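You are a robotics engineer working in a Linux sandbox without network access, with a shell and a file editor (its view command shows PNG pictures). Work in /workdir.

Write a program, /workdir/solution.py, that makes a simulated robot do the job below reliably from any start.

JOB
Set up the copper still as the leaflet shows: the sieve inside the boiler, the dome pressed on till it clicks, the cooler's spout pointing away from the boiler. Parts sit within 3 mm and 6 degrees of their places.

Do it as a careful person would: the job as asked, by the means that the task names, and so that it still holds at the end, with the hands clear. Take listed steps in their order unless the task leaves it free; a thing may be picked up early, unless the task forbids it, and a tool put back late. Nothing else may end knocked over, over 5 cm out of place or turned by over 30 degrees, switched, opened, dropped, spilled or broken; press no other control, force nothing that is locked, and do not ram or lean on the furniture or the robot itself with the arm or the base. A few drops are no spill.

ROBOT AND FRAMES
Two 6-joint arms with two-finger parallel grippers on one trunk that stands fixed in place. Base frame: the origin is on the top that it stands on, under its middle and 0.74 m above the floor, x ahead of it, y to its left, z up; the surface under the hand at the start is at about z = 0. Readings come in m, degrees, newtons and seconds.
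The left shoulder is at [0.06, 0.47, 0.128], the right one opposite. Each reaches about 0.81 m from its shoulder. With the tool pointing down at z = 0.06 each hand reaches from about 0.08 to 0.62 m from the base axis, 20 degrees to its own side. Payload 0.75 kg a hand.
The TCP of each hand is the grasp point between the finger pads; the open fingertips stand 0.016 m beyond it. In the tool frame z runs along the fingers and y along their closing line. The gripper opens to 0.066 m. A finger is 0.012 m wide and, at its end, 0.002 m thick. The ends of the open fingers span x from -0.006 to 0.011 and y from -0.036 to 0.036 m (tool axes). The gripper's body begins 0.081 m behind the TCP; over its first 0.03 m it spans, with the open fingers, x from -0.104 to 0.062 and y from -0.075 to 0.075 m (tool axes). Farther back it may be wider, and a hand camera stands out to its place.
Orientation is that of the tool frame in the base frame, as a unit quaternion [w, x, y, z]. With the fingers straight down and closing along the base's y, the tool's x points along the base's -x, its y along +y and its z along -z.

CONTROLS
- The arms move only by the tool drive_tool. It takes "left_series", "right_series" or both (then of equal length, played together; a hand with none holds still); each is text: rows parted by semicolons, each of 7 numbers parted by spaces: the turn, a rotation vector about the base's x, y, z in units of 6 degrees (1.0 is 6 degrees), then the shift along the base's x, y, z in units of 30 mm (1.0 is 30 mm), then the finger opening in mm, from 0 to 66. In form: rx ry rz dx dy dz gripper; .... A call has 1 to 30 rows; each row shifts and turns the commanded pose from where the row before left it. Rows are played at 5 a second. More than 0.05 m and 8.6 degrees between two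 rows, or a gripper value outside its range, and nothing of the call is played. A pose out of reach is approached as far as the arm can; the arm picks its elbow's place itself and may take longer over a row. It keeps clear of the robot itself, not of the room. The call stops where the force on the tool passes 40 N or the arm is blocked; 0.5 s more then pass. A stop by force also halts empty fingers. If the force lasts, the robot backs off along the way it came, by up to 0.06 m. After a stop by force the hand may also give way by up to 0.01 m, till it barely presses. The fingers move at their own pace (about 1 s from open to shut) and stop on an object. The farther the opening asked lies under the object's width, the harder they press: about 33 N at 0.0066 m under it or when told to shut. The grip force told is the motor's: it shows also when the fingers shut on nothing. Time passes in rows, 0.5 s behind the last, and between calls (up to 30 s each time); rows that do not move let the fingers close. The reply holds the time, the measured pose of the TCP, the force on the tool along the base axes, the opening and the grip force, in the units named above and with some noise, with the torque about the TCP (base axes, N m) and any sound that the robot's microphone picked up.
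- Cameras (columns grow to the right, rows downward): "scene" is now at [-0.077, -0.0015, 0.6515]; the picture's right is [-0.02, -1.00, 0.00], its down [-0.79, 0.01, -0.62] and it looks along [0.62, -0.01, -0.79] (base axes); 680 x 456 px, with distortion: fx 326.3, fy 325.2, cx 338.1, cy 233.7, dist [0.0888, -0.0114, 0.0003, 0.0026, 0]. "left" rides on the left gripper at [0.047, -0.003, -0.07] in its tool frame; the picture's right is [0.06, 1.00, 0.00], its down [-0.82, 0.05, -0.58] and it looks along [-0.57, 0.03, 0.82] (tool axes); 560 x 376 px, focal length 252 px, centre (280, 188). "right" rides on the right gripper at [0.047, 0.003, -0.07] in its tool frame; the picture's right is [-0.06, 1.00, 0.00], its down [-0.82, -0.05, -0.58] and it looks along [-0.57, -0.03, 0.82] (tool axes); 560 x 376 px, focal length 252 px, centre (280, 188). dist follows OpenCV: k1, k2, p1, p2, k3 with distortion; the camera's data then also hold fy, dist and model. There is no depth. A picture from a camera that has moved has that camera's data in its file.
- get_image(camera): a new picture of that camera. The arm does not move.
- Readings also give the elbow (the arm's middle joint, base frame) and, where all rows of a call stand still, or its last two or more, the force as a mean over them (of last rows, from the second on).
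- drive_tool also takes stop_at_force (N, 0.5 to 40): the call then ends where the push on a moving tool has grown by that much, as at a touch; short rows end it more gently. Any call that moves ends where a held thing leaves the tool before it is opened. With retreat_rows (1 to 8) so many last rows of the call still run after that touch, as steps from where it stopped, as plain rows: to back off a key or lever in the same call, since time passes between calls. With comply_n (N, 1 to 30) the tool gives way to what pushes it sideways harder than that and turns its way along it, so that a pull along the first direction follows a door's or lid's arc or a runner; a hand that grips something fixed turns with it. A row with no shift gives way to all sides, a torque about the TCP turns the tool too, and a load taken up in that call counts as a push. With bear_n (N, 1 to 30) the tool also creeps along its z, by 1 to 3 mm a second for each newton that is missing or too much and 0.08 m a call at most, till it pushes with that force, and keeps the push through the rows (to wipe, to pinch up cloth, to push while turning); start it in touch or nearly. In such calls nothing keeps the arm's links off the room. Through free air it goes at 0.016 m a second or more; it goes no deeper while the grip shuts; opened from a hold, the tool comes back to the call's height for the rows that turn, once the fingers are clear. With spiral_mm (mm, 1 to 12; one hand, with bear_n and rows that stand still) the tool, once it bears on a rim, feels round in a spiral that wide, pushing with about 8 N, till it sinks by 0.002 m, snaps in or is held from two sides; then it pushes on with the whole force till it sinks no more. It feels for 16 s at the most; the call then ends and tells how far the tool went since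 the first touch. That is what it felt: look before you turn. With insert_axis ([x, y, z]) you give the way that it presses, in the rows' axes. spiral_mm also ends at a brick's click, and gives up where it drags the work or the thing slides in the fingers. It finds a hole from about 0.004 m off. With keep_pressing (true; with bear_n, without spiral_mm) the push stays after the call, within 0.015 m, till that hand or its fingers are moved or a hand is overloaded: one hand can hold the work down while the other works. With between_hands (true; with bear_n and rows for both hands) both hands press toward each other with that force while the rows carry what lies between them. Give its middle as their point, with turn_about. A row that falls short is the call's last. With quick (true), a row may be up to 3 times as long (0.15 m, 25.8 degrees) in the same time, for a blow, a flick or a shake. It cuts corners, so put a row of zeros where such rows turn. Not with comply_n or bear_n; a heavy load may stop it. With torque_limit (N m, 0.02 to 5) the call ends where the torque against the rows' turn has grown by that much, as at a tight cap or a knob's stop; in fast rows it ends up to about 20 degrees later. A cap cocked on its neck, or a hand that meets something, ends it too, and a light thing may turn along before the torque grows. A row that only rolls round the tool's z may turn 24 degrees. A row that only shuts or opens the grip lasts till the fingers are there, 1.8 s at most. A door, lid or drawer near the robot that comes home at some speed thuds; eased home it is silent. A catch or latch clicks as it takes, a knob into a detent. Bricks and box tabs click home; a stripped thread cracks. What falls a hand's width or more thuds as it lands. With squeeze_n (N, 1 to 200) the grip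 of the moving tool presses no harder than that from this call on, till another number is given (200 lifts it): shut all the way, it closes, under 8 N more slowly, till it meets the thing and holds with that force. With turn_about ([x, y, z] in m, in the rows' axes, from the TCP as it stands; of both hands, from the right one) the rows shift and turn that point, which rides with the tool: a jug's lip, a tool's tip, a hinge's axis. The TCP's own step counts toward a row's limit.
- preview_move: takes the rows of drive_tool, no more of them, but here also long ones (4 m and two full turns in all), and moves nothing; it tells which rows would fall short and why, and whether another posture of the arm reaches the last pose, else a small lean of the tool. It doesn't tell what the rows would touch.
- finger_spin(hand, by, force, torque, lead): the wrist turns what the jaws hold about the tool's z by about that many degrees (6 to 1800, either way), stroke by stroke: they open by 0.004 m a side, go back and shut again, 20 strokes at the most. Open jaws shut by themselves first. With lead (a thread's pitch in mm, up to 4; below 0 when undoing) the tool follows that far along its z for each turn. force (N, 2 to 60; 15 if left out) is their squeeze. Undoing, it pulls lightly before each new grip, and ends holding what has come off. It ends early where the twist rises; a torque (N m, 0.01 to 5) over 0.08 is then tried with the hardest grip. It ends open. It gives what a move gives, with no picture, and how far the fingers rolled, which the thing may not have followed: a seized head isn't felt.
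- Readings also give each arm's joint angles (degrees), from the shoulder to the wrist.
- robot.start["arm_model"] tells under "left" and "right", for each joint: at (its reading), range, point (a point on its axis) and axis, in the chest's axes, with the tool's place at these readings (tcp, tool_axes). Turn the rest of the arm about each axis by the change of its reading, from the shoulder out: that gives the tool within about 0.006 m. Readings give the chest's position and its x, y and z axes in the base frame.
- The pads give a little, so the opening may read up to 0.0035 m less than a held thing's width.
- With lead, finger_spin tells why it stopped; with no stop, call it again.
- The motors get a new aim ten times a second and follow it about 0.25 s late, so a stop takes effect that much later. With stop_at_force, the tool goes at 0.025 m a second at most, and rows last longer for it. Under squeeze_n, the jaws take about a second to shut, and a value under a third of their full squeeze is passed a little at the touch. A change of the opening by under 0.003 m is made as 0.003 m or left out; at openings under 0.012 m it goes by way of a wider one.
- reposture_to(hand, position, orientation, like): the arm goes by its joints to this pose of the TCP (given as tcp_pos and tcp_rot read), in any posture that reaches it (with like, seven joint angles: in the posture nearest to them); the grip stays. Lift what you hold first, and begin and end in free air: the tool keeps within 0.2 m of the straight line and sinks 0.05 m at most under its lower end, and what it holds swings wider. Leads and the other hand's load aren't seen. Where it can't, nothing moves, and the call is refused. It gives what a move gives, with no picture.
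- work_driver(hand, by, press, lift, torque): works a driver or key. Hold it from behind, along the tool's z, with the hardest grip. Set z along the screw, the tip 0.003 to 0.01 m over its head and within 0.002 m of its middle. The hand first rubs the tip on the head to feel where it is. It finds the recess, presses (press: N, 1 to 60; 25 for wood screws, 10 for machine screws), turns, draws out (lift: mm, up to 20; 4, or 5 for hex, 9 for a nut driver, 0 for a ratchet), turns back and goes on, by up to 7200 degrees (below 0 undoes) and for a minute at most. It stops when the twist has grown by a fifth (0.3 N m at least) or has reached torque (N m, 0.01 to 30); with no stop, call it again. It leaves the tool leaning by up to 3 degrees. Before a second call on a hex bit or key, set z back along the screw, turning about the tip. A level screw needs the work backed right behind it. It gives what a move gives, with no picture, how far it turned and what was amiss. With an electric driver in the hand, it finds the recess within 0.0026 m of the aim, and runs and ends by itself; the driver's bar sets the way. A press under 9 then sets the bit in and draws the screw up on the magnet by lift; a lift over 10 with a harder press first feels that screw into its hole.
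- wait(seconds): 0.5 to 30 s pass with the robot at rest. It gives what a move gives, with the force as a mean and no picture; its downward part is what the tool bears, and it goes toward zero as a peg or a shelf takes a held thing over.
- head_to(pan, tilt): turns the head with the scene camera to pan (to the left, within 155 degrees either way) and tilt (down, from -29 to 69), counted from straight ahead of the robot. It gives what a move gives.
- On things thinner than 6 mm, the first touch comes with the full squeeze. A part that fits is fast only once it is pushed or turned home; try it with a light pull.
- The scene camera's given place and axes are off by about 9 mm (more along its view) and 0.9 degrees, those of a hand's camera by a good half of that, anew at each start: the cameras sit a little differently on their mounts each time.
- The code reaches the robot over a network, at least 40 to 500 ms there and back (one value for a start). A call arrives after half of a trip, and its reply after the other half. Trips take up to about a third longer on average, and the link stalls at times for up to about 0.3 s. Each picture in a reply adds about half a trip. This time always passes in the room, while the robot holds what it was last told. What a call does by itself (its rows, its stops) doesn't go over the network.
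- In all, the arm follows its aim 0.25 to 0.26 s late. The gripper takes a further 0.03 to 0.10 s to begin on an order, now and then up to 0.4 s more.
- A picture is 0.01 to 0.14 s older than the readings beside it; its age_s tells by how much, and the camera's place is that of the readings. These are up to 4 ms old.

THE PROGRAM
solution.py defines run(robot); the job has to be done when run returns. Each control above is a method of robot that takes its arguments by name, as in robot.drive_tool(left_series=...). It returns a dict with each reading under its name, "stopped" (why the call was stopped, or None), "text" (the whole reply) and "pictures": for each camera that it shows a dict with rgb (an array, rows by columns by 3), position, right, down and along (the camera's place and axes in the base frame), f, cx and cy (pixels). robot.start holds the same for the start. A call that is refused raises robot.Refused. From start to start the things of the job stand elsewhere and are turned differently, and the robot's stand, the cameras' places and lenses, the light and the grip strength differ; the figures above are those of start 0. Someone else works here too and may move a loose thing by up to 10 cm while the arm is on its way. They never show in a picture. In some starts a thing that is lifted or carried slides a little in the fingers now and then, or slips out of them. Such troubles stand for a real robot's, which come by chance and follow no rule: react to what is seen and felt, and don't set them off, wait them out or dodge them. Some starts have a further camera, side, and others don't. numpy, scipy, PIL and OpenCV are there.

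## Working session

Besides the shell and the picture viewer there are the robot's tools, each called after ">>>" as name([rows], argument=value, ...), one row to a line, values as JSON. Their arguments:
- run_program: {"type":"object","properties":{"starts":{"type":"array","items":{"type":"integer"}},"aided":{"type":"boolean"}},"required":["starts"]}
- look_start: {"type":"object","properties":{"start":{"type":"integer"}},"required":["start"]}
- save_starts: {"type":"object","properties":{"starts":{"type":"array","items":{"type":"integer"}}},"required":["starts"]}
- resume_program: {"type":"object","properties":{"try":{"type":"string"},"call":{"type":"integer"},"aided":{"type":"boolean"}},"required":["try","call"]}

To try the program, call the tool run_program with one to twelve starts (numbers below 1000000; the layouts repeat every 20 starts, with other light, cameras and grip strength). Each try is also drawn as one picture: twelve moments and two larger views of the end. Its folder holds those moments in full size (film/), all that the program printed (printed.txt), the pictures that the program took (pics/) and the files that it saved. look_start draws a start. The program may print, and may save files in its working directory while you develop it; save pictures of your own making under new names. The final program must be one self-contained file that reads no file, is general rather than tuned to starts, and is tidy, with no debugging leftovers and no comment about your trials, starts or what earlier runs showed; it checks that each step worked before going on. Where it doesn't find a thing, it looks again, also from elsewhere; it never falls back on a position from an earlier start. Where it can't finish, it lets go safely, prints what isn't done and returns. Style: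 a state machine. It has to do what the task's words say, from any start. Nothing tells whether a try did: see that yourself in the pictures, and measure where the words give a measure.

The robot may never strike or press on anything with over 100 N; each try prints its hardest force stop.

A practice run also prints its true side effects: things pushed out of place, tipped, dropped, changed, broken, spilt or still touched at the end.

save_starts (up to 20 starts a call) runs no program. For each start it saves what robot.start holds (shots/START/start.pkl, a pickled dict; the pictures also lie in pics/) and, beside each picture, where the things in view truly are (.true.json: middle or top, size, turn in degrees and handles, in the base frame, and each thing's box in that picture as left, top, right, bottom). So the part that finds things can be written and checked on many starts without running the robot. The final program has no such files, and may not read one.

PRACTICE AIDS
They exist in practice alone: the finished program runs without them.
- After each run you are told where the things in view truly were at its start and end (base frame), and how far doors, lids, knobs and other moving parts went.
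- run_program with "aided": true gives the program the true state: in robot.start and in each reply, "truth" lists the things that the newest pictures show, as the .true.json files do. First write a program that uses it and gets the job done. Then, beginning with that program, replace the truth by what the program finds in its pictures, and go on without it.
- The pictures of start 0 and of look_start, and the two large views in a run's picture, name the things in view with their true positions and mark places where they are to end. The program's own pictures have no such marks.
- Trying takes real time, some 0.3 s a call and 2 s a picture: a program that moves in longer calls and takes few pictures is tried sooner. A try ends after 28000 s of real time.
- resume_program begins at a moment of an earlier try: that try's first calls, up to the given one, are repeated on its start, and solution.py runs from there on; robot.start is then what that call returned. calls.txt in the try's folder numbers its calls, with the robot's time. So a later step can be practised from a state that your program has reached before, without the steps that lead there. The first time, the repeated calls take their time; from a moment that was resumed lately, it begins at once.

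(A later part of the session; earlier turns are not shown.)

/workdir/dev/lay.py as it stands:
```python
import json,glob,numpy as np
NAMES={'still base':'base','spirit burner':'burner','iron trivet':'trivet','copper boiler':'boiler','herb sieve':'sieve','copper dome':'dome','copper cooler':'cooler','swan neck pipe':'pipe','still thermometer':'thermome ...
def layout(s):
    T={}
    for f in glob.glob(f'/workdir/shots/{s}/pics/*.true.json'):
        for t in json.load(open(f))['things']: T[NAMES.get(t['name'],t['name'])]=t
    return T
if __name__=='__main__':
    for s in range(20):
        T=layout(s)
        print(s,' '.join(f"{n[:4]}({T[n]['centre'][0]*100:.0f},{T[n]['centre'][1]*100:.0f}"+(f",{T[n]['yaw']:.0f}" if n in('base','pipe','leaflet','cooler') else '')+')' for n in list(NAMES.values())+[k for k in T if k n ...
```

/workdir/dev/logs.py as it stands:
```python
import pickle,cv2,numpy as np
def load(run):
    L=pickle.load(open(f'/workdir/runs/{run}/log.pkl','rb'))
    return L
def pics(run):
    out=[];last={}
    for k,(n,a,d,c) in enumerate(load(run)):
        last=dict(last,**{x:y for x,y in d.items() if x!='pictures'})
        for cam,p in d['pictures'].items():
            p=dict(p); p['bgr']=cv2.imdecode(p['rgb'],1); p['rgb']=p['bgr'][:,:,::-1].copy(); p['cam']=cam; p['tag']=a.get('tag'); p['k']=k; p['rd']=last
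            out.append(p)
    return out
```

```bash
cd /workdir; cat src/f_belief.py src/g_plan.py
```

```text
# ---------------------------------------------------------------- what is believed

def doubts(shift, turn):
    """The covariance of a frame's step, from deviations in mm and degrees (one for all axes, or three)."""
    return np.diag(np.r_[np.broadcast_to(shift, 3) * MM, np.broadcast_to(turn, 3) * DEG] ** 2)


JOINT_DOUBT = np.diag((np.array([0.8, 0.5, 0.6, 2.2, 1.8, 3.0]) * DEG) ** 2)
SHOULDER_DOUBT = doubts((5, 2, 1.5), 0.25)
FLEX_DOUBT = doubts(0.3, 0.06)      # what is left of an arm's error; it fades as the posture changes
MOUNT_DOUBT = doubts(5, 0.4)
HEAD_DOUBT = doubts((7, 7, 12), 0.7)
SHAPE_DOUBT = doubts(0.1, 0.1)      # what one fit can't tell, however long its outline
GOOD_FIT = 0.5


class Belief:
    """A tree of frames (arms, cameras and things) with one covariance over all their errors."""

    def __init__(self):
        self.parent, self.local, self.slot, self.first_doubt = {}, {}, {}, {}
        self.covariance = np.zeros((0, 0))
        self.offset = {hand: np.zeros(6) for hand in HANDS}
        self.reading = {hand: PARKED for hand in HANDS}
        self.opening = {hand: WIDE_OPEN for hand in HANDS}
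        for hand in HANDS:
            self.put(hand + " shoulder", None, SHOULDERS[hand], SHOULDER_DOUBT)
            self.put(hand + " joints", hand + " shoulder", pose(), JOINT_DOUBT)
            self.put(hand, hand + " joints", pose(), FLEX_DOUBT)
            self.put(hand + " camera", hand, pose(), MOUNT_DOUBT)
        self.put("head", None, pose(), doubts(0, 0))
        self.put("scene camera", "head", pose(), HEAD_DOUBT)

    def put(self, name, parent, local, doubt):
        """Sets a frame anew, as seen from its parent."""
        if name not in self.slot:
            self.slot[name] = slice(len(self.covariance), len(self.covariance) + 6)
            self.covariance = np.pad(self.covariance, (0, 6))
        slot = self.slot[name]
        self.parent[name], self.local[name], self.first_doubt[name] = parent, local, doubt
        self.covariance[slot], self.covariance[:, slot] = 0, 0
        self.loosen(name, doubt)

    def loosen(self, name, doubt):
        self.covariance[self.slot[name], self.slot[name]] += doubt

    def start_over(self):
        """Keeps the estimates, but is as unsure of them as at first."""
        for name in self.local:
            self.put(name, self.parent[name], self.local[name], self.first_doubt[name])

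    def forget(self, name):
        for child in [child for child in self.things() if self.parent[child] == name]:
            self.forget(child)
        del self.local[name], self.parent[name]

    def things(self):
        return [name for name in SHAPES if name in self.local]

    def angles(self, hand):
        return self.reading[hand] + self.offset[hand]

    def frame(self, name):
        if name is None:
            return pose()
        local = chain(self.angles(name.split()[0]))[6] if name.endswith("joints") else self.local[name]
        return self.frame(self.parent[name]) @ local

    def sway(self, name, point):
        """How the errors shift a point that is fixed to a frame, and turn the frame."""
        if name is None:
            return np.zeros((6, len(self.covariance)))
        result, above = self.sway(self.parent[name], point), self.frame(self.parent[name])
        if name.endswith("joints"):
            result[:, self.slot[name]] = jacobian(above @ chain(self.angles(name.split()[0])), point)
        else:
            result[:, self.slot[name]] = lever(point - carry(above, self.local[name][:3, 3])) @ np.kron(np.eye(2), above[:3, :3])
        return result

    def sway_between(self, name, other):
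        origin = self.frame(name)[:3, 3]
        return self.sway(name, origin) - self.sway(other, origin)

    def attach(self, name, parent):
        """From now on the thing goes along with another parent."""
        change, above = np.eye(len(self.covariance)), self.frame(parent)
        change[self.slot[name]] = np.kron(np.eye(2), above[:3, :3].T) @ self.sway_between(name, parent)
        self.covariance = change @ self.covariance @ change.T
        self.local[name], self.parent[name] = inverse(above) @ self.frame(name), parent

    def read_arm(self, hand, reading, opening):
        kept, slot = np.exp(-norm(reading - self.reading[hand]) / (60 * DEG)), self.slot[hand]
        self.local[hand] = nudged(pose(), kept * between(pose(), self.local[hand]))
        self.covariance[slot] *= kept
        self.covariance[:, slot] *= kept
        self.loosen(hand, (1 - kept ** 2) * FLEX_DOUBT)
        self.reading[hand], self.opening[hand] = reading, opening

    def correct(self, step):
        for name in self.local:
            if name.endswith("joints"):
                self.offset[name.split()[0]] = self.offset[name.split()[0]] + step[self.slot[name]]
            else:
                self.local[name] = nudged(self.local[name], step[self.slot[name]])

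    def doubt_between(self, name, other):
        sway = self.sway_between(name, other)
        return sway @ self.covariance @ sway.T + SHAPE_DOUBT

    def learn(self, name, other, frame, information):
        """Takes in that a thing is best thought at this frame while the other stays where it is now."""
        before = self.doubt_between(name, other)
        gain = np.linalg.solve(before, self.sway_between(name, other) @ self.covariance).T
        seen = inverse(self.frame(other)) @ frame
        step = between(self.frame(name), frame)
        left_over = SHAPE_DOUBT @ np.linalg.solve(before, step)
        for _ in range(3):
            self.correct(gain @ step)
            step = between(self.frame(name), self.frame(other) @ seen) - left_over
        self.covariance -= gain @ (before - np.linalg.inv(np.linalg.inv(before) + information)) @ gain.T
        self.covariance = (self.covariance + self.covariance.T) / 2

    def arm_bodies(self, hand, angles=None, opening=None):
        """The shapes of an arm with their frames, as it is or in one or many other postures."""
        frames = self.frame(hand + " shoulder") @ chain(self.angles(hand) if angles is None else angles)
        gap = round((self.opening[hand] if opening is None else opening) / MM, 1)
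        shapes = [*LINK_SHAPES.items(), (6, fingers(gap))]
        return [(shape, frames[..., link, :, :]) for link, shape in shapes]

    def bodies(self, *but):
        """Everything solid that is known, but for the named things and arms."""
        found = [(SHAPES[name], self.frame(name)) for name in self.things() if name not in but] + [(MAST, pose())]
        for hand in HANDS:
            if hand not in but:
                found += [(PLINTH, SHOULDERS[hand]), *self.arm_bodies(hand)]
        return found

    def in_sight(self, camera, *but):
        """The bodies that may hide something from a camera."""
        return self.bodies(camera, *but) + (self.arm_bodies(camera)[-1:] if camera in HANDS else [])

    def measure(self, picture, camera, name):
        """Fits a thing, or a hand's own fingers, to a picture and learns from it if it fits well."""
        shape = self.arm_bodies(name)[-1][0] if name in HANDS else SHAPES[name]
        others = self.bodies(name) if name in HANDS else self.in_sight(camera, name)
        camera += " camera"
        found = fit(picture, self.frame(camera), (shape, self.frame(name)), others, self.doubt_between(name, camera))
        if found.quality > GOOD_FIT:
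            self.learn(name, camera, found.frame, found.information)
        return found

    def solve(self, hand, tools):
        return solve_arm(inverse(self.frame(hand + " shoulder")) @ tools @ inverse(self.local[hand]))

    def tool(self, hand, angles):
        return self.frame(hand + " shoulder") @ chain(angles)[..., 6, :, :] @ self.local[hand]


# ---------------------------------------------------------------- planning

PINCH = np.array([3.0, 0.0, 10.0]) * MM    # where the pads hold a part, in the tool frame
GAZE = np.array([-np.sin(15 * DEG), 0, np.cos(15 * DEG)])   # where a hand's camera sees past the fingers
LIFT = 0.035
ROOMY = 0.02        # the distance kept from everything on the way


class Setback(Exception):
    """A step did not work out."""


class Space:
    """Where one arm can go with an opening of its fingers and a load (a part's name and its frame in the tool)."""

    def __init__(self, belief, hand, opening=None, load=None, without=(), extra=()):
        self.belief, self.hand, self.opening, self.load = belief, hand, opening, load
        self.obstacles = belief.bodies(hand, *without, *(load[:1] if load else ())) + list(extra)

    def clearance(self, postures, table=True):
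        movers = self.belief.arm_bodies(self.hand, postures, self.opening)
        if self.load:
            movers.append((SHAPES[self.load[0]], movers[-1][1] @ self.load[1]))
        found = [gaps(movers, *body) for body in self.obstacles] + [gaps(movers[2:], PLINTH, SHOULDERS[self.hand])]
        return np.min(found + [shape.lowest(frames) for shape, frames in movers[2:] if table], axis=0)

    def stations(self, start, goal):
        """Postures that a way might lead through."""
        found, chance = [start, goal, PARKED], np.random.default_rng(0)
        for share in (0, 1, 0.3, 0.7):
            posture = start + share * (goal - start)
            tool = self.belief.tool(self.hand, posture)
            shifts = [height * UP for height in (0.03, 0.07, 0.12, 0.2)] + [-back * tool[:3, 2] for back in (0.04, 0.1)]
            found += list(self.belief.solve(self.hand, np.array([shifted(tool, shift) for shift in shifts])))
            found += [posture + tuck * (PARKED - posture) * [0, 1, 1, 0, 0, 0] for tuck in (0.2, 0.5, 1)]
            found += list(found[-2] + chance.normal(size=(6, 6)) * 15 * DEG)
        found = np.array(found)
        allowed = ((found > LOWEST_ANGLES) & (found < HIGHEST_ANGLES)).all(axis=1)
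        allowed[allowed] = self.clearance(found[allowed]) > ROOMY / 2
        return np.r_[found[:2], found[2:][allowed[2:]]]

    def way(self, start, goal):
        """Postures from start to goal, with a free straight line in joint angles from each to the next."""
        stations = self.stations(start, goal)
        at_ends = self.clearance(stations[:2])
        costs = sweep(stations[:, None] - stations) + 0.08
        free = set()
        while True:
            total, before = dijkstra(costs, indices=1, return_predecessors=True)
            if np.isinf(total[0]):
                raise Setback(f"the {self.hand} arm has no free way")
            route = [0]
            while route[-1] != 1:
                route.append(before[route[-1]])
            for a, b in set(zip(route, route[1:])) - free:
                line = np.linspace(stations[a], stations[b], int(costs[a, b] / 0.012))
                near_ends = at_ends - 0.2 * np.abs(at_ends) - MM + 0.1 * sweep(line[:, None] - stations[:2])
                if (self.clearance(line) < np.minimum(ROOMY, near_ends.min(axis=1))).any():
                    costs[a, b] = costs[b, a] = np.inf
                    break
                free.add((a, b))
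            else:
                return stations[route[1:]]


def sweep(change):
    """About how far the hand travels for a change of posture."""
    return np.linalg.norm(change * [0.6, 0.6, 0.45, 0.25, 0.25, 0.12], axis=-1)


@functools.lru_cache(None)
def grips(part):
    """All tool frames that hold a part, in the part's frame, and a cost for each."""
    tilts = np.array([-60, -45, -35, -25, -12, 0, 12, 25, 35, 45, 55, 65]) * DEG
    leans = np.array([pose(axes=rot_y(-tilt) @ DOWN) @ pose(-PINCH) for tilt in tilts])
    tools = (HOLDS[part].pinches[:, None] @ leans).reshape(-1, 4, 4)
    off_middle = np.linalg.norm(tools[:, :2, :3] @ PINCH + tools[:, :2, 3], axis=1)
    return tools, 3 * np.arccos(np.clip(-tools[:, 2, 2], -1, 1)) ** 2 + 2 * tools[:, 2, 1] ** 2 + 15 * off_middle


def clear_opening(part):
    return min(WIDE_OPEN, (HOLDS[part].width + 24) * MM)


def backed(tools, back, up=0.0):
    """Tool frames drawn back along the fingers and raised."""
    result = tools.copy()
    result[..., :3, 3] += up * UP - back * tools[..., :3, 2]
    return result


class Move(NamedTuple):
    cost: float
    hand: str
    grip: np.ndarray    # the tool in the part's frame
    goal: np.ndarray    # the part's frame when it is put down
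    seat: Seat


class Spot:
    """What it costs one hand to take a part from some frames, or to leave it there, with each grip."""

    def __init__(self, belief, hand, part, frames, depth=0.0):
        self.belief, self.hand, self.part, self.frames = belief, hand, part, frames
        tools = frames[:, None] @ grips(part)[0]
        self.postures = belief.solve(hand, np.array([tools, backed(tools, 0.012), backed(tools, 0.03), backed(tools, 0.05, 0.04),
                                                     backed(tools, 0, LIFT + depth * MM)]))
        self.costs = strain(self.postures).max(axis=0)
        self.costs[~(np.ptp(self.postures, axis=0).max(axis=-1) < 45 * DEG)] = np.inf
        self.checked = np.isinf(self.costs)

    def check(self, rows, columns):
        """Adds what the closeness of other things costs, for those frames and grips."""
        new = ~self.checked[rows, columns]
        rows, columns = np.unique([rows[new], columns[new]], axis=1)
        if len(rows):
            postures, opening = self.postures[:, rows, columns], clear_opening(self.part)
            space = Space(self.belief, self.hand, opening, without=(self.part, OTHER[self.hand]))
            room = space.clearance(postures.reshape(-1, 6)).reshape(len(postures), -1)
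            *_, palm, tips = self.belief.arm_bodies(self.hand, postures[:3], opening)
            back = np.linalg.inv(self.frames[rows])
            own = gaps([(shape, (back @ frames).reshape(-1, 4, 4)) for shape, frames in (palm, tips)], SHAPES[self.part], pose())
            tight = np.minimum(room.min(axis=0), own.reshape(3, -1).min(axis=0))
            crowding = np.maximum(1 - room / np.array([0.01, 0.012, 0.015, ROOMY, ROOMY])[:, None], 0) ** 2
            self.costs[rows, columns] += np.where(tight > 1.5 * MM, 3 * crowding.sum(axis=0), np.inf)
            self.checked[rows, columns] = True


def best_move(source, target, seat, limit=np.inf):
    """The cheapest way for a hand to bring a part from one spot to another, if one costs less than the limit."""
    tools, grip_costs = grips(source.part)
    while True:
        costs = source.costs + target.costs + grip_costs
        order = np.argsort(costs, axis=None)[:40]
        rows, columns = np.unravel_index(order[costs.flat[order] < limit], costs.shape)
        if not len(rows):
            return None
        if source.checked[0, columns[0]] and target.checked[rows[0], columns[0]]:
            return Move(costs[rows[0], columns[0]], source.hand, tools[columns[0]], target.frames[rows[0]], seat)
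        source.check(0 * rows, columns)
        target.check(rows, columns)


def cheapest(moves):
    return min(filter(None, moves), key=lambda move: move.cost, default=None)


def seat_frame(belief, seat):
    """Where a part belongs, going by where the things that carry it are now."""
    points = np.array([carry(belief.frame(thing), np.array(point) * MM) for thing, point, _ in seat.mates])
    along = points[-1] - points[0]
    axes = rot_z(np.arctan2(along[1], along[0]) if len(points) > 1 else heading(belief.frame(seat.mates[0][0])))
    return pose(points.mean(axis=0) - axes @ np.mean([own for _, _, own in seat.mates], axis=0) * MM, axes)


def stopovers(belief, part):
    """Seats and frames where a part can be set down to be taken anew, the handiest first."""
    if part == "thermometer" and "stand" in belief.things():
        return [(IN_STAND, seat_frame(belief, IN_STAND))]
    if part in ("thermometer", "pipe"):
        return []
    spots = np.array([(x, y, 0) for x in np.arange(0.14, 0.5, 0.02) for y in np.arange(-0.4, 0.41, 0.02)])
    room = np.min([shape.distance(carry(inverse(frame), spots + 0.02 * UP)) for shape, frame in belief.bodies(part)], axis=0)
    room -= SHAPES[part].radius
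    chosen = []
    for k in np.argsort(np.hypot(spots[:, 0] - 0.2, 2 * spots[:, 1]) - 6 * np.minimum(room, 0.06)):
        if room[k] > 0.015 and len(chosen) < 8 and all(norm(spots[k] - other) > 0.07 for other in chosen):
            chosen.append(spots[k])
    return [(ON_TABLE, pose(spot)) for spot in chosen]


def plan_move(belief, part):
    """The next move of a part: into its seat, or to a stopover if two moves are much easier than one."""
    seat = SEATS[part]
    sources = {hand: Spot(belief, hand, part, belief.frame(part)[None]) for hand in HANDS}
    targets = {hand: Spot(belief, hand, part, seat_frame(belief, seat) @ around(seat.spins), seat.depth) for hand in HANDS}
    best = cheapest(best_move(sources[hand], targets[hand], seat) for hand in HANDS)
    for halt, frame in stopovers(belief, part):
        limit = best.cost - 4 if best else np.inf
        if limit < 1:
            break
        for turned in frame @ around(8 if seat.spins == 1 else 1):
            second = cheapest(best_move(Spot(belief, hand, part, turned[None], halt.depth), targets[hand], seat, limit)
                              for hand in HANDS)
            first = second and cheapest(
                best_move(sources[hand], Spot(belief, hand, part, turned @ around(seat.spins), halt.depth), halt, limit - second.cost)
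                for hand in HANDS)
            if first:
                limit = first.cost + second.cost
                best = first._replace(cost=limit + 4)
    if best is None:
        raise Setback(f"neither hand can bring the {part} to its place")
    return best


def viewpoints(belief, hand, point, distances, tilts):
    """Postures from which a hand's camera looks at a point."""
    eye = belief.local[hand + " camera"][:3, 3]
    tools = np.array([pose(point) @ spin @ pose(axes=rot_y(-tilt * DEG) @ DOWN) @ pose(-eye - GAZE * distance)
                      for spin in around(24) for tilt in tilts for distance in distances])
    postures = belief.solve(hand, tools)
    return postures[np.isfinite(strain(postures))]


def share_seen(eye, body, others):
    """How much of a body's outline the others leave in view."""
    shape, frame = body
    points = carry(frame, shape.outline(carry(inverse(frame), eye))[1][::7]) - eye
    return np.mean(cast(eye, unit(points), in_line(eye, body, others))[0] > np.linalg.norm(points, axis=1) - 2 * MM)


def best_view(space, postures, costs, watched):
    """The posture that shows the watched bodies best for its cost, among those that keep well clear of everything."""
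    if not len(postures):
        return None
    costs = np.where(space.clearance(postures) > 1.5 * ROOMY, costs + 0.3 * strain(postures), np.inf)
    best, least = None, np.inf
    for k in np.argsort(costs)[:40]:
        if costs[k] < least:
            eye = (space.belief.tool(space.hand, postures[k]) @ space.belief.local[space.hand + " camera"])[:3, 3]
            seen = [share_seen(eye, body, [other for other in space.obstacles if other[0] is not body[0]]) for body in watched]
            cost = costs[k] + 4 * (1 - np.mean(seen or [1]))
            if cost < least:
                best, least = postures[k], cost
    return best
```

```bash
cd /workdir; cat src/h_drive.py src/i_job.py; cat dev/build.py dev/tail.py dev/x_truth.py
```

```text
# ---------------------------------------------------------------- driving

STIFFNESS = np.array([5.0, 4.7, 4.0, 1.7, 1.7, 0.5]) / DEG      # N m a radian
FRICTION = np.array([0.25, 0.65, 0.47, 0.15, 0.1, 0.32]) * DEG  # how far a moving joint trails its aim
BRISK, STEADY, GENTLE = 0.036, 0.022, 0.005                     # m a row


def sag(angles):
    """How far the arm's weight turns each joint from its aim."""
    frames = chain(angles)
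    weights = ((2, frames[2, :3, 3], 8.4), (3, frames[3, :3, 3], 4.4), (6, carry(frames[6], (-0.015, 0, -0.11)), 8.3))
    torque = sum(-weight * jacobian(frames, point)[2] * (np.arange(6) < count) for count, point, weight in weights)
    return torque * np.array([0.15, 0.15, 0.15, 0.6, 0.6, 0.6]) * DEG


class Rig:
    """The robot's controls. Every reading goes into the belief, and every move allows for the joints' sag and friction."""

    def __init__(self, robot):
        self.robot, self.belief = robot, Belief()
        self.friction = {hand: FRICTION.copy() for hand in HANDS}
        self.lead = {hand: np.zeros(6) for hand in HANDS}   # of each aim over its joint, sag aside
        self.grip = {hand: WIDE_OPEN for hand in HANDS}
        self.tool_read, self.reply = {}, {}
        self.note(robot.start)
        for hand in HANDS:
            self.belief.local[hand + " camera"] = inverse(self.tool_read[hand]) @ self.picture(hand).told

    def note(self, reply):
        self.reply = {**self.reply, **reply}
        for hand in HANDS:
            axes = Rotation.from_quat(np.roll(self.reply[hand + "_tcp_rot"], -1)).as_matrix()
            self.tool_read[hand] = tool = pose(self.reply[hand + "_tcp_pos"], axes)
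            angles = np.delete(self.reply[hand + "_joint angles"], 2) * DEG * JOINT_SIGNS[hand]
            frames, scale = SHOULDERS[hand] @ chain(angles), np.repeat([DEG / MM, 1], 3)
            slopes = jacobian(frames, tool[:3, 3]) * scale[:, None]
            angles += np.linalg.solve(slopes.T @ slopes + np.eye(6), slopes.T @ (between(frames[6], tool) * scale))
            self.belief.read_arm(hand, angles, self.reply[hand + "_finger_gap"])

    def picture(self, camera):
        picture = Picture(self.robot.get_image(camera=camera)["pictures"][camera])
        if camera == "scene":
            self.belief.local["head"] = picture.told
        return picture

    def drive(self, hand, readings, leads, **options):
        """Plays a row for each posture that the arm is to read."""
        now = self.belief.reading[hand]
        aims = np.array([angles - sag(angles) + lead for angles, lead in zip([now, *readings], [self.lead[hand], *leads])])
        tools = chain(aims)[:, 6]
        steps = [between(a, b) for a, b in zip(tools, tools[1:])]
        rows = [np.r_[step[3:] / (6 * DEG), step[:3] / (30 * MM), self.grip[hand] / MM] for step in steps]
        series = "; ".join(" ".join(f"{value:.5f}" for value in row) for row in rows)
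        self.note(self.robot.drive_tool(**{hand + "_series": series}, **options))
        now = self.belief.reading[hand]
        self.lead[hand] = aims[-1] - now + sag(now)
        if self.reply["stopped"]:
            self.lead[hand] = sag(now)
            raise Setback(f"the {hand} arm was stopped: {self.reply['stopped']}")

    def follow(self, hand, postures, pace):
        """Goes smoothly through the postures."""
        path = np.array([self.belief.angles(hand), *postures]) - self.belief.offset[hand]
        if not np.isfinite(path).all():
            raise Setback(f"the {hand} arm can't reach that far")
        path = np.concatenate([np.linspace(a, b, 2 + int(norm(b - a) / 0.05)) for a, b in zip(path, path[1:])])
        tools = chain(path)[:, 6]
        steps = np.array([between(a, b) for a, b in zip(tools, tools[1:])])
        lengths = np.max([np.linalg.norm(steps[:, :3], axis=1), 0.29 * np.linalg.norm(steps[:, 3:], axis=1),
                          0.2 * np.abs(np.diff(path, axis=0)).max(axis=1)], axis=0)
        along = np.r_[0, np.cumsum(lengths + 1e-9)] / pace
        stops = np.linspace(0, along[-1], 2 + int(along[-1] / 22))
        for first, last in zip(stops, stops[1:]):
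            speeds = np.convolve(np.ones(1 + int(last - first)), np.ones(1 + min(3, int(last - first))))
            shares = first + (last - first) * np.r_[0, np.cumsum(speeds), speeds.sum()] / speeds.sum()
            self.glide(hand, np.array([np.interp(shares, along, column) for column in path.T]).T)

    def glide(self, hand, readings):
        """Drives with each aim ahead of its joint by the friction, and learns the friction from short moves."""
        start, before, friction = self.belief.reading[hand], self.lead[hand], self.friction[hand]
        far = np.abs(readings[-1] - start).max() > 12 * DEG
        lead, leads = np.clip(before, -friction, friction) if far else before, []
        for way in np.sign(np.diff(readings, axis=0)) * (np.ptp(readings, axis=0) > 0.04 * DEG):
            lead = np.where(way == 0, lead, way * np.maximum(way * lead, friction))
            leads.append(lead)
        self.drive(hand, readings, leads + [lead])
        moved = np.abs(self.belief.reading[hand] - start) > 1.5 * DEG
        turned_back = moved & (before * np.sign(lead) < -0.9 * friction) & (not far)
        trailing = np.clip(self.lead[hand] * np.sign(lead), 0, 2.5 * FRICTION)
        friction += 0.2 * turned_back * (trailing - friction)
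        self.lead[hand] = np.where(moved, np.sign(lead) * friction, self.lead[hand])

    def travel(self, space, goal, pace=BRISK):
        if not np.isfinite(goal).all():
            raise Setback(f"the {space.hand} arm can't reach that far")
        if sweep(goal - self.belief.angles(space.hand)) > 0.004:
            for posture in space.way(self.belief.angles(space.hand), goal):
                self.follow(space.hand, [posture], pace)

    def reach(self, hand, tool, pace=GENTLE):
        """Moves the tool to a frame in a straight line."""
        start = self.belief.frame(hand)
        step = between(start, tool)
        shares = np.linspace(0, 1, 2 + int(norm(step[:3]) / 0.008))[1:]
        self.follow(hand, self.belief.solve(hand, np.array([nudged(start, share * step) for share in shares])), pace)

    def shift(self, hand, shift, pace=GENTLE):
        self.reach(hand, shifted(self.belief.frame(hand), shift), pace)

    def swing(self, hand, point, shift, way, twist=0.0):
        """Shifts a point of the tool across a way, and twists about it, with the wrist alone: it sticks least."""
        tool = self.belief.frame(hand)
        wrist = carry(tool, (0, 0, -HAND))
        across = np.eye(3) - np.outer(way, way)
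        slopes = np.r_[across @ lever(point - wrist)[:3, 3:], [0.08 * way], 0.015 * np.eye(3)]
        turn = np.linalg.lstsq(slopes, np.r_[across @ shift, 0.08 * twist, 0, 0, 0], rcond=None)[0]
        goal = pose(wrist, rot(turn)) @ shifted(tool, -wrist)
        self.follow(hand, [self.belief.solve(hand, goal)], GENTLE)

    def push(self, hand, point, force):
        """Bears on what the tool touches with a force at a point, in the present posture."""
        frames = self.belief.frame(hand + " shoulder") @ chain(self.belief.angles(hand))
        lead = jacobian(frames, point)[:3].T @ force / STIFFNESS
        lead += np.clip(lead, -self.friction[hand], self.friction[hand])
        self.drive(hand, 3 * [self.belief.reading[hand]], np.linspace(self.lead[hand], lead, 4)[1:])

    def set_fingers(self, hand, opening, **options):
        self.grip[hand] = opening
        self.drive(hand, 2 * [self.belief.reading[hand]], 2 * [self.lead[hand]], **options)


# ---------------------------------------------------------------- the job

class Job:
    """The state machine. Each state is a method that returns the next state."""

    def __init__(self, robot):
        self.rig = Rig(robot)
        self.belief = self.rig.belief
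        self.done, self.part, self.move, self.helper = [], None, None, None

    def run(self):
        state = self.clear_view
        while state:
            state = state()

    # ---- looking

    def look(self, camera, *names):
        picture = self.rig.picture(camera)
        return picture, {name: self.belief.measure(picture, camera, name) for name in names}

    def space(self, hand):
        held = [(name, self.belief.local[name]) for name in self.belief.things() if self.belief.parent[name] == hand]
        return Space(self.belief, hand, load=held[0] if held else None)

    def park(self, hand):
        if sweep(self.belief.reading[hand] - PARKED) > 0.03:
            self.rig.travel(self.space(hand), PARKED + self.belief.offset[hand])

    # ---- states

    def clear_view(self):
        for hand in HANDS:
            self.look(hand, hand)
            posture = self.belief.angles(hand)
            raised = posture + np.array([0, -20, 10, 0, 0, 0]) * DEG
            tucked = np.r_[posture[0], PARKED[1:]]
            for goal in (raised, tucked, PARKED):
                self.rig.follow(hand, [goal], BRISK)
        return self.survey

    def survey(self):
        return self.calibrate

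    def calibrate(self):
        belief, records = self.belief, []
        for hand in HANDS:
            visited = []
            for _ in range(6):
                points = [belief.frame("base")[:3, 3]]
                postures = np.concatenate([viewpoints(belief, hand, point, (0.2, 0.3) if visited else (0.33,), (-20, 0, 20, 40))
                                           for point in points])
                novelty = np.min([np.linalg.norm((postures - other) * [2, 2, 1.5, 1.2, 1.2, 0.5], axis=1) for other in visited] or [0 * postures[:, 0]], axis=0)
                posture = best_view(self.space(hand), postures, -novelty, [])
                self.rig.travel(self.space(hand), posture)
                visited.append(posture)
                picture, _ = self.look(hand, hand, *belief.things()[1:])
                records.append((hand, picture, dict(belief.reading)))
            self.park(hand)
        readings = dict(belief.reading)
        belief.start_over()
        for camera, picture, then in records:
            for hand in HANDS:
                belief.read_arm(hand, then[hand], WIDE_OPEN)
            for name in (camera, *belief.things()[1:]):
                belief.measure(picture, camera, name)
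        for hand in HANDS:
            belief.read_arm(hand, readings[hand], WIDE_OPEN)
        self.look("scene", *belief.things()[1:])
        return self.choose

    def choose(self):
        self.part = next((part for part in SEATS if part not in self.done), None)
        if self.part is None:
            return self.finish
        self.move = plan_move(self.belief, self.part)
        return self.approach

    def approach(self):
        belief, rig, part, hand = self.belief, self.rig, self.part, self.move.hand
        self.park(OTHER[hand])
        rig.grip[hand] = clear_opening(part)
        rig.travel(self.space(hand), belief.solve(hand, backed(belief.frame(part) @ self.move.grip, 0.05, 0.04)))
        for back in (0.03, 0.012, 0):
            self.spot(hand, part)
            if back == 0:
                self.aim(hand, PINCH, belief.frame(part) @ self.move.grip)
                tool = belief.frame(hand)
                rig.shift(hand, tool[:3, 2] * (between(tool, belief.frame(part) @ self.move.grip)[:3] @ tool[:3, 2]))
            else:
                rig.reach(hand, backed(belief.frame(part) @ self.move.grip, back), 2 * GENTLE)
        self.spot(hand, part)
        self.aim(hand, PINCH, belief.frame(part) @ self.move.grip)
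        return self.grasp

    def spot(self, hand, part):
        self.belief.loosen(part, doubts((1, 1, 0), (0, 0, 0.5 * (SEATS[part].spins < ANY))))
        return self.look(hand, part)

    def aim(self, hand, point, goal):
        for _ in range(3):
            tool = self.belief.frame(hand)
            off = carry(goal, point) - carry(tool, point)
            if norm(np.cross(off, tool[:3, 2])) < 0.5 * MM:
                break
            self.rig.swing(hand, carry(tool, point), off, tool[:3, 2], between(tool, goal)[3:] @ tool[:3, 2])

    def grasp(self):
        belief, rig, part, hand = self.belief, self.rig, self.part, self.move.hand
        rig.set_fingers(hand, 0.0)
        belief.loosen(part, doubts((1, 1, 0.2), 1))
        belief.attach(part, hand)
        self.look(hand, part)
        rig.shift(hand, (LIFT + 0.014 * (part == "pipe")) * UP)
        belief.loosen(part, doubts((0.5, 0.2, 0.5), (1, 2, 0.5)))
        self.look(hand, part)
        return self.bring

    def goal(self):
        seat = self.move.seat
        if not seat.mates:
            return self.move.goal
        frames = seat_frame(self.belief, seat) @ around(seat.spins)
        return min(frames, key=lambda frame: norm(between(frame, self.move.goal)[3:]))

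    def over_goal(self, height):
        """The tool frame that holds the part at a height over the rim of its seat."""
        return shifted(self.goal(), (self.move.seat.depth * MM + height) * UP) @ inverse(self.belief.local[self.part])

    def bring(self):
        belief, rig, part, hand = self.belief, self.rig, self.part, self.move.hand
        rig.travel(self.space(hand), belief.solve(hand, self.over_goal(LIFT)), STEADY)
        other, goal = OTHER[hand], self.goal()
        low = belief.solve(hand, self.over_goal(0))
        space = Space(belief, other, extra=belief.arm_bodies(hand, low))
        point = carry(goal, SHAPES[part].middle * [0, 0, 0.6])
        postures = viewpoints(belief, other, point, (0.16, 0.2, 0.26, 0.34), (25, 40, 55))
        eyes = (belief.tool(other, postures) @ belief.local[other + " camera"])[:, :3, 3] - point
        closing = self.over_goal(0)[:3, 1]
        costs = 8 * np.linalg.norm(eyes, axis=1) + 1.5 * (1 - (unit(eyes) @ closing) ** 2)
        watched = [(SHAPES[part], belief.frame(part))] + [(SHAPES[name], belief.frame(name)) for name, _, _ in self.move.seat.mates]
        posture = best_view(space, postures, costs, watched)
        self.helper = "scene" if posture is None else other
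        if posture is not None:
            rig.grip[other] = WIDE_OPEN
            rig.travel(space, posture)
        return self.insert

    def watch(self):
        names = [name for name, _, _ in self.move.seat.mates if name != "base"]
        self.belief.loosen(self.part, doubts((0.5, 0.2, 0.5), (1, 2, 0.5)))
        for camera in (self.helper, self.move.hand):
            self.look(camera, "base", self.part, *names)

    def misfit(self):
        seat, frame, goal = self.move.seat, self.belief.frame(self.part), self.goal()
        points = np.array([own for _, _, own in seat.mates] or [ORIGIN]) * MM
        return carry(frame, points), carry(goal, points) - carry(frame, points), wrap(heading(goal) - heading(frame)) * (seat.spins < ANY)

    def insert(self):
        belief, rig, part, hand = self.belief, self.rig, self.part, self.move.hand
        depth = self.move.seat.depth * MM
        for height in (0.02, 0.008):
            self.watch()
            rig.reach(hand, self.over_goal(height))
        self.watch()
        pushed = 0
        for _ in range(30):
            for _ in range(3):
                points, off, twist = self.misfit()
                if -off[:, 2].max() < depth + 0.5 * MM or np.abs(off[:, :2]).max() < 0.3 * MM:
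                    break
                rig.swing(hand, points.mean(axis=0), off.mean(axis=0), UP, twist)
            above = -self.misfit()[1][:, 2].mean()
            step = 3 * MM
            rig.shift(hand, -step * UP)
            pushed = max(0, pushed + step - (above + self.misfit()[1][:, 2].mean()))
            if pushed > 4 * MM:
                break
        self.watch()
        if part == "dome":
            for force in (6, 12, 18, 24, 30):
                rig.push(hand, belief.frame(part)[:3, 3], -force * UP)
                if "click" in rig.reply["text"]:
                    break
            self.watch()
        rig.push(hand, belief.frame(part)[:3, 3], 0 * UP)
        return self.release

    def release(self):
        belief, rig, part, hand = self.belief, self.rig, self.part, self.move.hand
        belief.attach(part, None)
        rig.set_fingers(hand, clear_opening(part))
        tool = belief.frame(hand)
        rig.reach(hand, backed(tool, 0.03))
        rig.reach(hand, backed(tool, 0.05, 0.04), 2 * GENTLE)
        belief.loosen(part, doubts(2, (2, 2, 1 * (SEATS[part].spins < ANY))))
        for camera in (self.helper, hand):
            self.look(camera, "base", part)
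        if self.move.seat is SEATS[part]:
            self.done.append(part)
        return self.choose

    def finish(self):
        for hand in HANDS:
            self.park(hand)


def run(robot):
    Job(robot).run()
import glob,sys
s=''.join(open(f).read() for f in sorted(glob.glob('/workdir/src/*.py')))
if 'final' not in sys.argv:
    s+="\nSTATES='clear_view survey calibrate inspect choose find approach grasp bring insert press release check recover finish give_up'\n"
    for x in sys.argv[1:]: s+=open(f'/workdir/dev/x_{x}.py').read()
    s+=open('/workdir/dev/tail.py').read()
compile(s,'solution.py','exec'); open('/workdir/solution.py','w').write(s); print(len(s.split('\n')),'lines')


# ================================================================ DEV
import pickle, traceback, time as _time
np.set_printoptions(precision=2, suppress=True, linewidth=200)
U6 = np.array([MM] * 3 + [DEG] * 3)
NAMES = {'still base':'base','spirit burner':'burner','iron trivet':'trivet','copper boiler':'boiler','herb sieve':'sieve','copper dome':'dome','copper cooler':'cooler','swan neck pipe':'pipe','still thermometer':'thermometer','small wooden stand':'stand','pipe rest':'rest','leaflet':'leaflet'}
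LOG, TRUTH, DEV = [], {}, dict(job=None, state='', npic=0)
def true_pose(t):
    n=NAMES[t['name']]; R=rot_z(t['yaw']*DEG); c=np.array([*t['centre'][:2],t['foot_top_z'][0]])
    if n=='cooler': c=c-R@[.0145,0,0]
    return pose(c,R)
class Spy:
    def __init__(s, r): s.r = r; s.start = r.start; s.Refused = r.Refused; s.n = 0; s.keep(r.start)
    def keep(s, rep):
        for t in rep.get('truth') or []:
            if t['name'] in NAMES: TRUTH[NAMES[t['name']]] = t
    def __getattr__(s, name):
        def call(**a):
            rep = getattr(s.r, name)(**a); s.n += 1; s.keep(rep)
            d = {k: v for k, v in rep.items() if k != 'pictures'}
            d['pictures'] = {c: {k: v for k, v in p.items() if k != 'rgb'} for c, p in (rep.get('pictures') or {}).items()}
            for p in (rep.get('pictures') or {}).values(): p['call'] = s.n
            LOG.append(('call', s.n, DEV['state'], name, a, d))
            return rep
        return call
def patch(cls, name):
    def deco(f):
        old = getattr(cls, name)
        setattr(cls, name, functools.wraps(old)(lambda *a, **k: f(old, *a, **k)))
    return deco
@patch(Picture, '__init__')
def _(old, self, data): old(self, data); self.call = data.get('call')
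@patch(Belief, 'measure')
def _(old, self, picture, camera, name, *a, **k):
    cam, f0, S = self.frame(camera + ' camera'), self.frame(name), self.doubt_between(name, camera + ' camera')
    world = {n: self.frame(n) for n in self.things()}; arms = {h: (self.frame(h + ' shoulder'), self.angles(h), self.opening[h]) for h in HANDS}
    f = old(self, picture, camera, name, *a, **k); e = between(f0, f.frame)
    LOG.append(('fit', picture.call, DEV['state'], camera, name, cam, f0, S, tuple(f), world, arms))
    if f.length >= 12 and (DEV['state'] not in ('calibrate', 'survey') or f.quality < .6):
        print(f'      fit#{picture.call} {camera[0]} {name} q{f.quality:.2f}x{f.length} d{e / U6} m{np.sqrt(e @ np.linalg.solve(S, e)):.1f}')
    return f
@patch(Rig, 'drive')
def _(old, self, hand, readings, leads, **o):
    q0, l0 = self.belief.reading[hand], self.lead[hand]
    try: return old(self, hand, readings, leads, **o)
    finally:
        q = self.belief.reading[hand]; r = self.reply; job = DEV['job']; extra = ''
        LOG.append(('drive', self.robot.n, DEV['state'], hand, q0, l0, np.array(readings), np.array(leads), q, r[hand + '_wrist_force'], r[hand + '_torque']))
        if DEV['state'] in ('insert', 'press') and job.part in self.belief.local:
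            try: m = job.misfit(); extra = f' off{m[1].ravel() / MM} tw{m[2] / DEG:.1f} lean{lean(self.belief.frame(job.part)) / DEG:.1f}'
            except Exception: pass
        sound = [l for l in r['text'].split('\n') if not l.startswith(('time', 'left_', 'right_', 'chest', 'head')) and l.strip()]
        print(f"    #{self.robot.n} t{r['time']:.0f} {hand[0]} n{len(readings)} go{between(chain(q0)[6], chain(readings[-1])[6])[:3] / MM} miss{between(chain(readings[-1])[6], chain(q)[6])[:3] / MM} F{r[hand + '_wrist_force']} gap{r[hand + '_finger_gap'] / MM:.1f}/{r[hand + '_finger_force']}{extra}", *[x[:200] for x in sound])
def watch_state(name):
    @patch(Job, name)
    def _(old, self, *a):
        DEV['state'] = name; m = self.move
        print(f"== {name} {self.part} #{self.rig.robot.n} cpu{_time.process_time():.0f}", f'{m.hand} tilt{np.arccos(np.clip(-m.grip[2, 2], -1, 1)) / DEG * np.sign(-m.grip[2, 0] + 1e-6):.0f} cost{m.cost:.1f}' if name == 'approach' else '')
        out = old(self, *a)
        if name in ('grasp', 'insert', 'release', 'check') and self.part in self.belief.local:
            B = self.belief; f = B.frame(self.part); t = TRUTH.get(self.part)
            print('   est', self.part, f[:3, 3] / MM, f'lean{lean(f) / DEG:.1f} in base', between(pose(), inverse(B.frame('base')) @ f) / U6, 'truth', t and (t['centre'], t['foot_top_z'], t['tilt'], t['yaw']))
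            if B.parent[self.part] in HANDS: print('   in hand', between(inverse(m.grip), B.local[self.part]) / U6)
        return out
for _n in STATES.split():
    if hasattr(Job, _n): watch_state(_n)
def run(robot):
    try:
        job = DEV['job'] = Job(Spy(robot)); job.run()
        print('DONE', job.done, 'friction', {h: job.rig.friction[h] / DEG for h in HANDS})
    except Exception: print(traceback.format_exc())
    finally:
        pickle.dump(LOG, open('log.pkl', 'wb')); print(' ' * 3000)
def survey(self):
    for pan in (25, -25, 0):
        self.rig.note(self.rig.robot.head_to(pan=pan, tilt=55)); self.rig.picture('scene')
    for n, t in TRUTH.items():
        self.belief.put(n, None, true_pose(t), doubts((10, 10, .3), (.1, .1, 2 * (n not in SEATS or SEATS[n].spins < ANY))))
    self.look('scene', *self.belief.things()[1:])
    return self.calibrate
Job.survey = survey
```

```bash
cd /workdir; cat dev/lib.py dev/pp.sh dev/x_joint.py dev/an2.py; ls runs/008_start0 runs/007_start0; grep '^J' runs/008_start0/printed.txt | head -120 | cut -c1-170
```

```text
import sys,json,os,glob,time,pickle
sys.path.insert(0,'/workdir/dev')
for f in sorted(glob.glob('/workdir/src/*.py')): exec(compile(open(f).read(),f,'exec'))
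from mont import mont
from lay import layout,NAMES
import logs
cv2.setNumThreads(1)
np.set_printoptions(precision=2,suppress=True,linewidth=170)
U6=np.array([MM]*3+[DEG]*3)
def true_pose(t):
    n=NAMES[t['name']]; R=rot_z(t['yaw']*DEG); c=np.array([*t['centre'][:2],t['foot_top_z'][0]])
    if n=='cooler': c=c-R@[.0145,0,0]
    return pose(c,R)
def canvas(pic,scale=2): return cv2.resize(pic.rgb[:,:,::-1].clip(0,255).astype(np.uint8),None,fx=scale,fy=scale,interpolation=cv2.INTER_CUBIC)
def dots(im,px,scale=2,col=(0,255,0)):
    for u in px:
        x,y=np.round((u+.5)*scale-.5).astype(int)
        if 0<=x<im.shape[1] and 0<=y<im.shape[0]: im[y:y+1+(scale>2),x:x+2]=col
def silhouette(im,pic,cam,bodies,scale=2,col=(0,255,0)):
    w,h=pic.size; g=np.mgrid[0:h:2,0:w:2][::-1].reshape(2,-1).T
    d=cast(cam[:3,3],pic.rays(cam,g),bodies)[0].reshape((h+1)//2,-1)
    m=cv2.resize(np.isfinite(d).astype(np.uint8),im.shape[1::-1],interpolation=cv2.INTER_LINEAR)
    cv2.drawContours(im,cv2.findContours(m,cv2.RETR_LIST,cv2.CHAIN_APPROX_NONE)[0],-1,col,1)
#!/bin/bash
# pp.sh run from-regex lines
awk "/$2/{f=1} f" /workdir/runs/$1/printed.txt | sed -E 's/(left|right) joints allow.*\]//; s/  */ /g; s/\[ /[/g' | cut -c1-${4:-190} | head -${3:-40}
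def survey(self):
    rig=self.rig; B=self.belief; h='left'
    f=lambda v:' '.join(f'{x/DEG:5.2f}' for x in v)
    rig.follow(h,[np.array([-40,15,80,5,75,10])*DEG],BRISK)
    q0=B.reading[h].copy(); st=dict(a=q0-sag(q0)+rig.lead[h]); a0=st['a'].copy()
    def go(seq,label=''):
        A=[st['a']]+[a0+np.array(d)*DEG for d in seq]; T=chain(np.array(A))[:,6]; st['a']=A[-1]
        rows=[np.r_[s[3:]/(6*DEG),s[:3]/.03,66] for s in (between(a,b) for a,b in zip(T,T[1:]))]
        rig.note(rig.robot.drive_tool(left_series='; '.join(' '.join(f'{v:.5f}' for v in r) for r in rows)))
        print('J',label,f(st['a']-a0),'|',f(B.reading[h]-q0))
    z=np.zeros(6)
    for k in range(4): go([z],'zero1')
    for k in range(3): go([z]*6,'zero6')
    for k in range(3): rig.note(rig.robot.wait(seconds=1)); print('J wait',f(B.reading[h]-q0))
    w=np.array([0,0,0,1,1,1.])
    for v in list(np.arange(1,13)*.1)+list(1.2-np.arange(1,15)*.1): go([w*v],'ramp')
    for k in range(3): go([w*-.2],'zero1')
    for v in [1,-1,1,-1,1,-1,.5,-.5,.5,-.5,.5]: go([w*v]*2,'step')
    o=np.ones(6)
    for k in range(4):
        go([o*3]*2,'far'); go([o*2,o,z,z],'back')
    return None
Job.survey = survey
from lib import *
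L=pickle.load(open(f'/workdir/runs/{sys.argv[1]}/log.pkl','rb'))
a,b=map(int,sys.argv[2:4])
f=lambda v:' '.join(f'{x/DEG:5.2f}' for x in v)
for r in L:
    if r[0]=='drive' and a<=r[1]<=b:
        _,n,st,h,q0,l0,R,Ld,q,F,M=r
        aim0=q0-sag(q0)+l0; aim=R[-1]-sag(R[-1])+Ld[-1]
        print(n,h[0],'want',f(R[-1]-q0),'|got',f(q-q0),'|lead',f(aim-q+sag(q)))
runs/007_start0:
calls.txt
film
film.png
log.pkl
pics
printed.txt
solution.py

runs/008_start0:
calls.txt
film
film.png
log.pkl
pics
printed.txt
solution.py
J zero1  0.00  0.00  0.00  0.00  0.00  0.00 |  0.01  0.02 -0.02 -0.02 -0.01  0.05
J zero1  0.00  0.00  0.00  0.00  0.00  0.00 |  0.02  0.01 -0.03 -0.06 -0.04  0.01
J zero1  0.00  0.00  0.00  0.00  0.00  0.00 |  0.01  0.02 -0.05 -0.06 -0.05  0.01
J zero1  0.00  0.00  0.00  0.00  0.00  0.00 |  0.00  0.04 -0.09 -0.06 -0.01  0.05
J zero6  0.00  0.00  0.00  0.00  0.00  0.00 | -0.01  0.04 -0.11 -0.11 -0.02  0.06
J zero6  0.00  0.00  0.00  0.00  0.00  0.00 | -0.01  0.05 -0.14 -0.11 -0.02  0.06
J zero6  0.00  0.00  0.00  0.00  0.00  0.00 | -0.02  0.09 -0.20 -0.11 -0.01  0.05
J wait -0.03  0.06 -0.15 -0.10 -0.09  0.04
J wait -0.04  0.09 -0.19 -0.10 -0.08  0.04
J wait -0.03  0.10 -0.20 -0.10 -0.09  0.05
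J ramp  0.00  0.00  0.00  0.10  0.10  0.10 | -0.04  0.10 -0.20 -0.02  0.01  0.11
J ramp  0.00  0.00  0.00  0.20  0.20  0.20 | -0.04  0.13 -0.25  0.01  0.10  0.21
J ramp  0.00  0.00  0.00  0.30  0.30  0.30 | -0.06  0.16 -0.28  0.12  0.26  0.35
J ramp  0.00  0.00  0.00  0.40  0.40  0.40 | -0.06  0.15 -0.26  0.18  0.37  0.47
J ramp  0.00  0.00  0.00  0.50  0.50  0.50 | -0.06  0.15 -0.26  0.18  0.37  0.47
J ramp  0.00  0.00  0.00  0.60  0.60  0.60 | -0.03  0.15 -0.29  0.20  0.53  0.77
J ramp  0.00  0.00  0.00  0.70  0.70  0.70 | -0.03  0.15 -0.29  0.21  0.53  0.82
J ramp  0.00  0.00  0.00  0.80  0.80  0.80 | -0.03  0.17 -0.30  0.25  0.58  1.15
J ramp  0.00  0.00  0.00  0.90  0.90  0.90 | -0.04  0.18 -0.31  0.34  0.69  1.14
J ramp  0.00  0.00  0.00  1.00  1.00  1.00 | -0.03  0.18 -0.32  0.43  0.92  1.15
J ramp  0.00  0.00  0.00  1.10  1.10  1.10 | -0.02  0.17 -0.32  0.45  1.02  1.65
J ramp  0.00  0.00  0.00  1.20  1.20  1.20 | -0.01  0.20 -0.31  1.21  1.10  1.67
J ramp  0.00  0.00  0.00  1.10  1.10  1.10 | -0.01  0.20 -0.31  1.21  1.10  1.67
J ramp  0.00  0.00  0.00  1.00  1.00  1.00 | -0.01  0.20 -0.31  1.21  1.10  1.67
J ramp  0.00  0.00  0.00  0.90  0.90  0.90 |  0.00  0.16 -0.32  0.77  0.79  1.58
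J ramp  0.00  0.00  0.00  0.80  0.80  0.80 |  0.00  0.18 -0.34  0.77  0.78  1.58
J ramp  0.00  0.00  0.00  0.70  0.70  0.70 | -0.00  0.20 -0.37  0.77  0.82  1.48
J ramp  0.00  0.00  0.00  0.60  0.60  0.60 |  0.01  0.22 -0.40  0.78  0.83  1.48
J ramp  0.00  0.00  0.00  0.50  0.50  0.50 | -0.01  0.22 -0.39  0.43  0.53  1.37
J ramp  0.00  0.00  0.00  0.40  0.40  0.40 | -0.00  0.23 -0.40  0.42  0.52  1.33
J ramp  0.00  0.00  0.00  0.30  0.30  0.30 | -0.01  0.24 -0.42  0.43  0.52  1.25
J ramp  0.00  0.00  0.00  0.20  0.20  0.20 | -0.01  0.23 -0.40  0.05  0.04  1.16
J ramp  0.00  0.00  0.00  0.10  0.10  0.10 | -0.01  0.24 -0.41  0.07  0.03  0.96
J ramp  0.00  0.00  0.00  0.00  0.00  0.00 | -0.03  0.25 -0.42  0.10 -0.12  0.64
J ramp  0.00  0.00  0.00 -0.10 -0.10 -0.10 | -0.00  0.27 -0.44  0.04 -0.10  0.65
J ramp  0.00  0.00  0.00 -0.20 -0.20 -0.20 | -0.00  0.28 -0.43  0.04 -0.10  0.65
J zero1  0.00  0.00  0.00 -0.20 -0.20 -0.20 | -0.00  0.28 -0.43  0.04 -0.10  0.65
J zero1  0.00  0.00  0.00 -0.20 -0.20 -0.20 | -0.01  0.29 -0.43  0.04 -0.11  0.65
J zero1  0.00  0.00  0.00 -0.20 -0.20 -0.20 | -0.01  0.29 -0.43  0.04 -0.11  0.65
J step  0.00  0.00  0.00  1.00  1.00  1.00 | -0.02  0.30 -0.36  0.77  0.83  0.96
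J step  0.00  0.00  0.00 -1.00 -1.00 -1.00 | -0.02  0.29 -0.37 -0.93 -0.71 -0.22
J step  0.00  0.00  0.00  1.00  1.00  1.00 | -0.00  0.28 -0.38  0.78  0.85  0.97
J step  0.00  0.00  0.00 -1.00 -1.00 -1.00 | -0.04  0.33 -0.41 -0.91 -0.52 -0.23
J step  0.00  0.00  0.00  1.00  1.00  1.00 | -0.00  0.31 -0.41  0.79  1.10  1.18
J step  0.00  0.00  0.00 -1.00 -1.00 -1.00 | -0.00  0.31 -0.36 -1.03 -0.96 -0.16
J step  0.00  0.00  0.00  0.50  0.50  0.50 | -0.03  0.26 -0.31  0.36 -0.07  0.46
J step  0.00  0.00  0.00 -0.50 -0.50 -0.50 |  0.01  0.33 -0.32 -0.41 -0.73  0.20
J step  0.00  0.00  0.00  0.50  0.50  0.50 | -0.01  0.33 -0.33  0.16  0.51  0.65
J step  0.00  0.00  0.00 -0.50 -0.50 -0.50 |  0.01  0.34 -0.34 -0.41 -0.38  0.26
J step  0.00  0.00  0.00  0.50  0.50  0.50 | -0.02  0.30 -0.32  0.39  0.35  0.29
```

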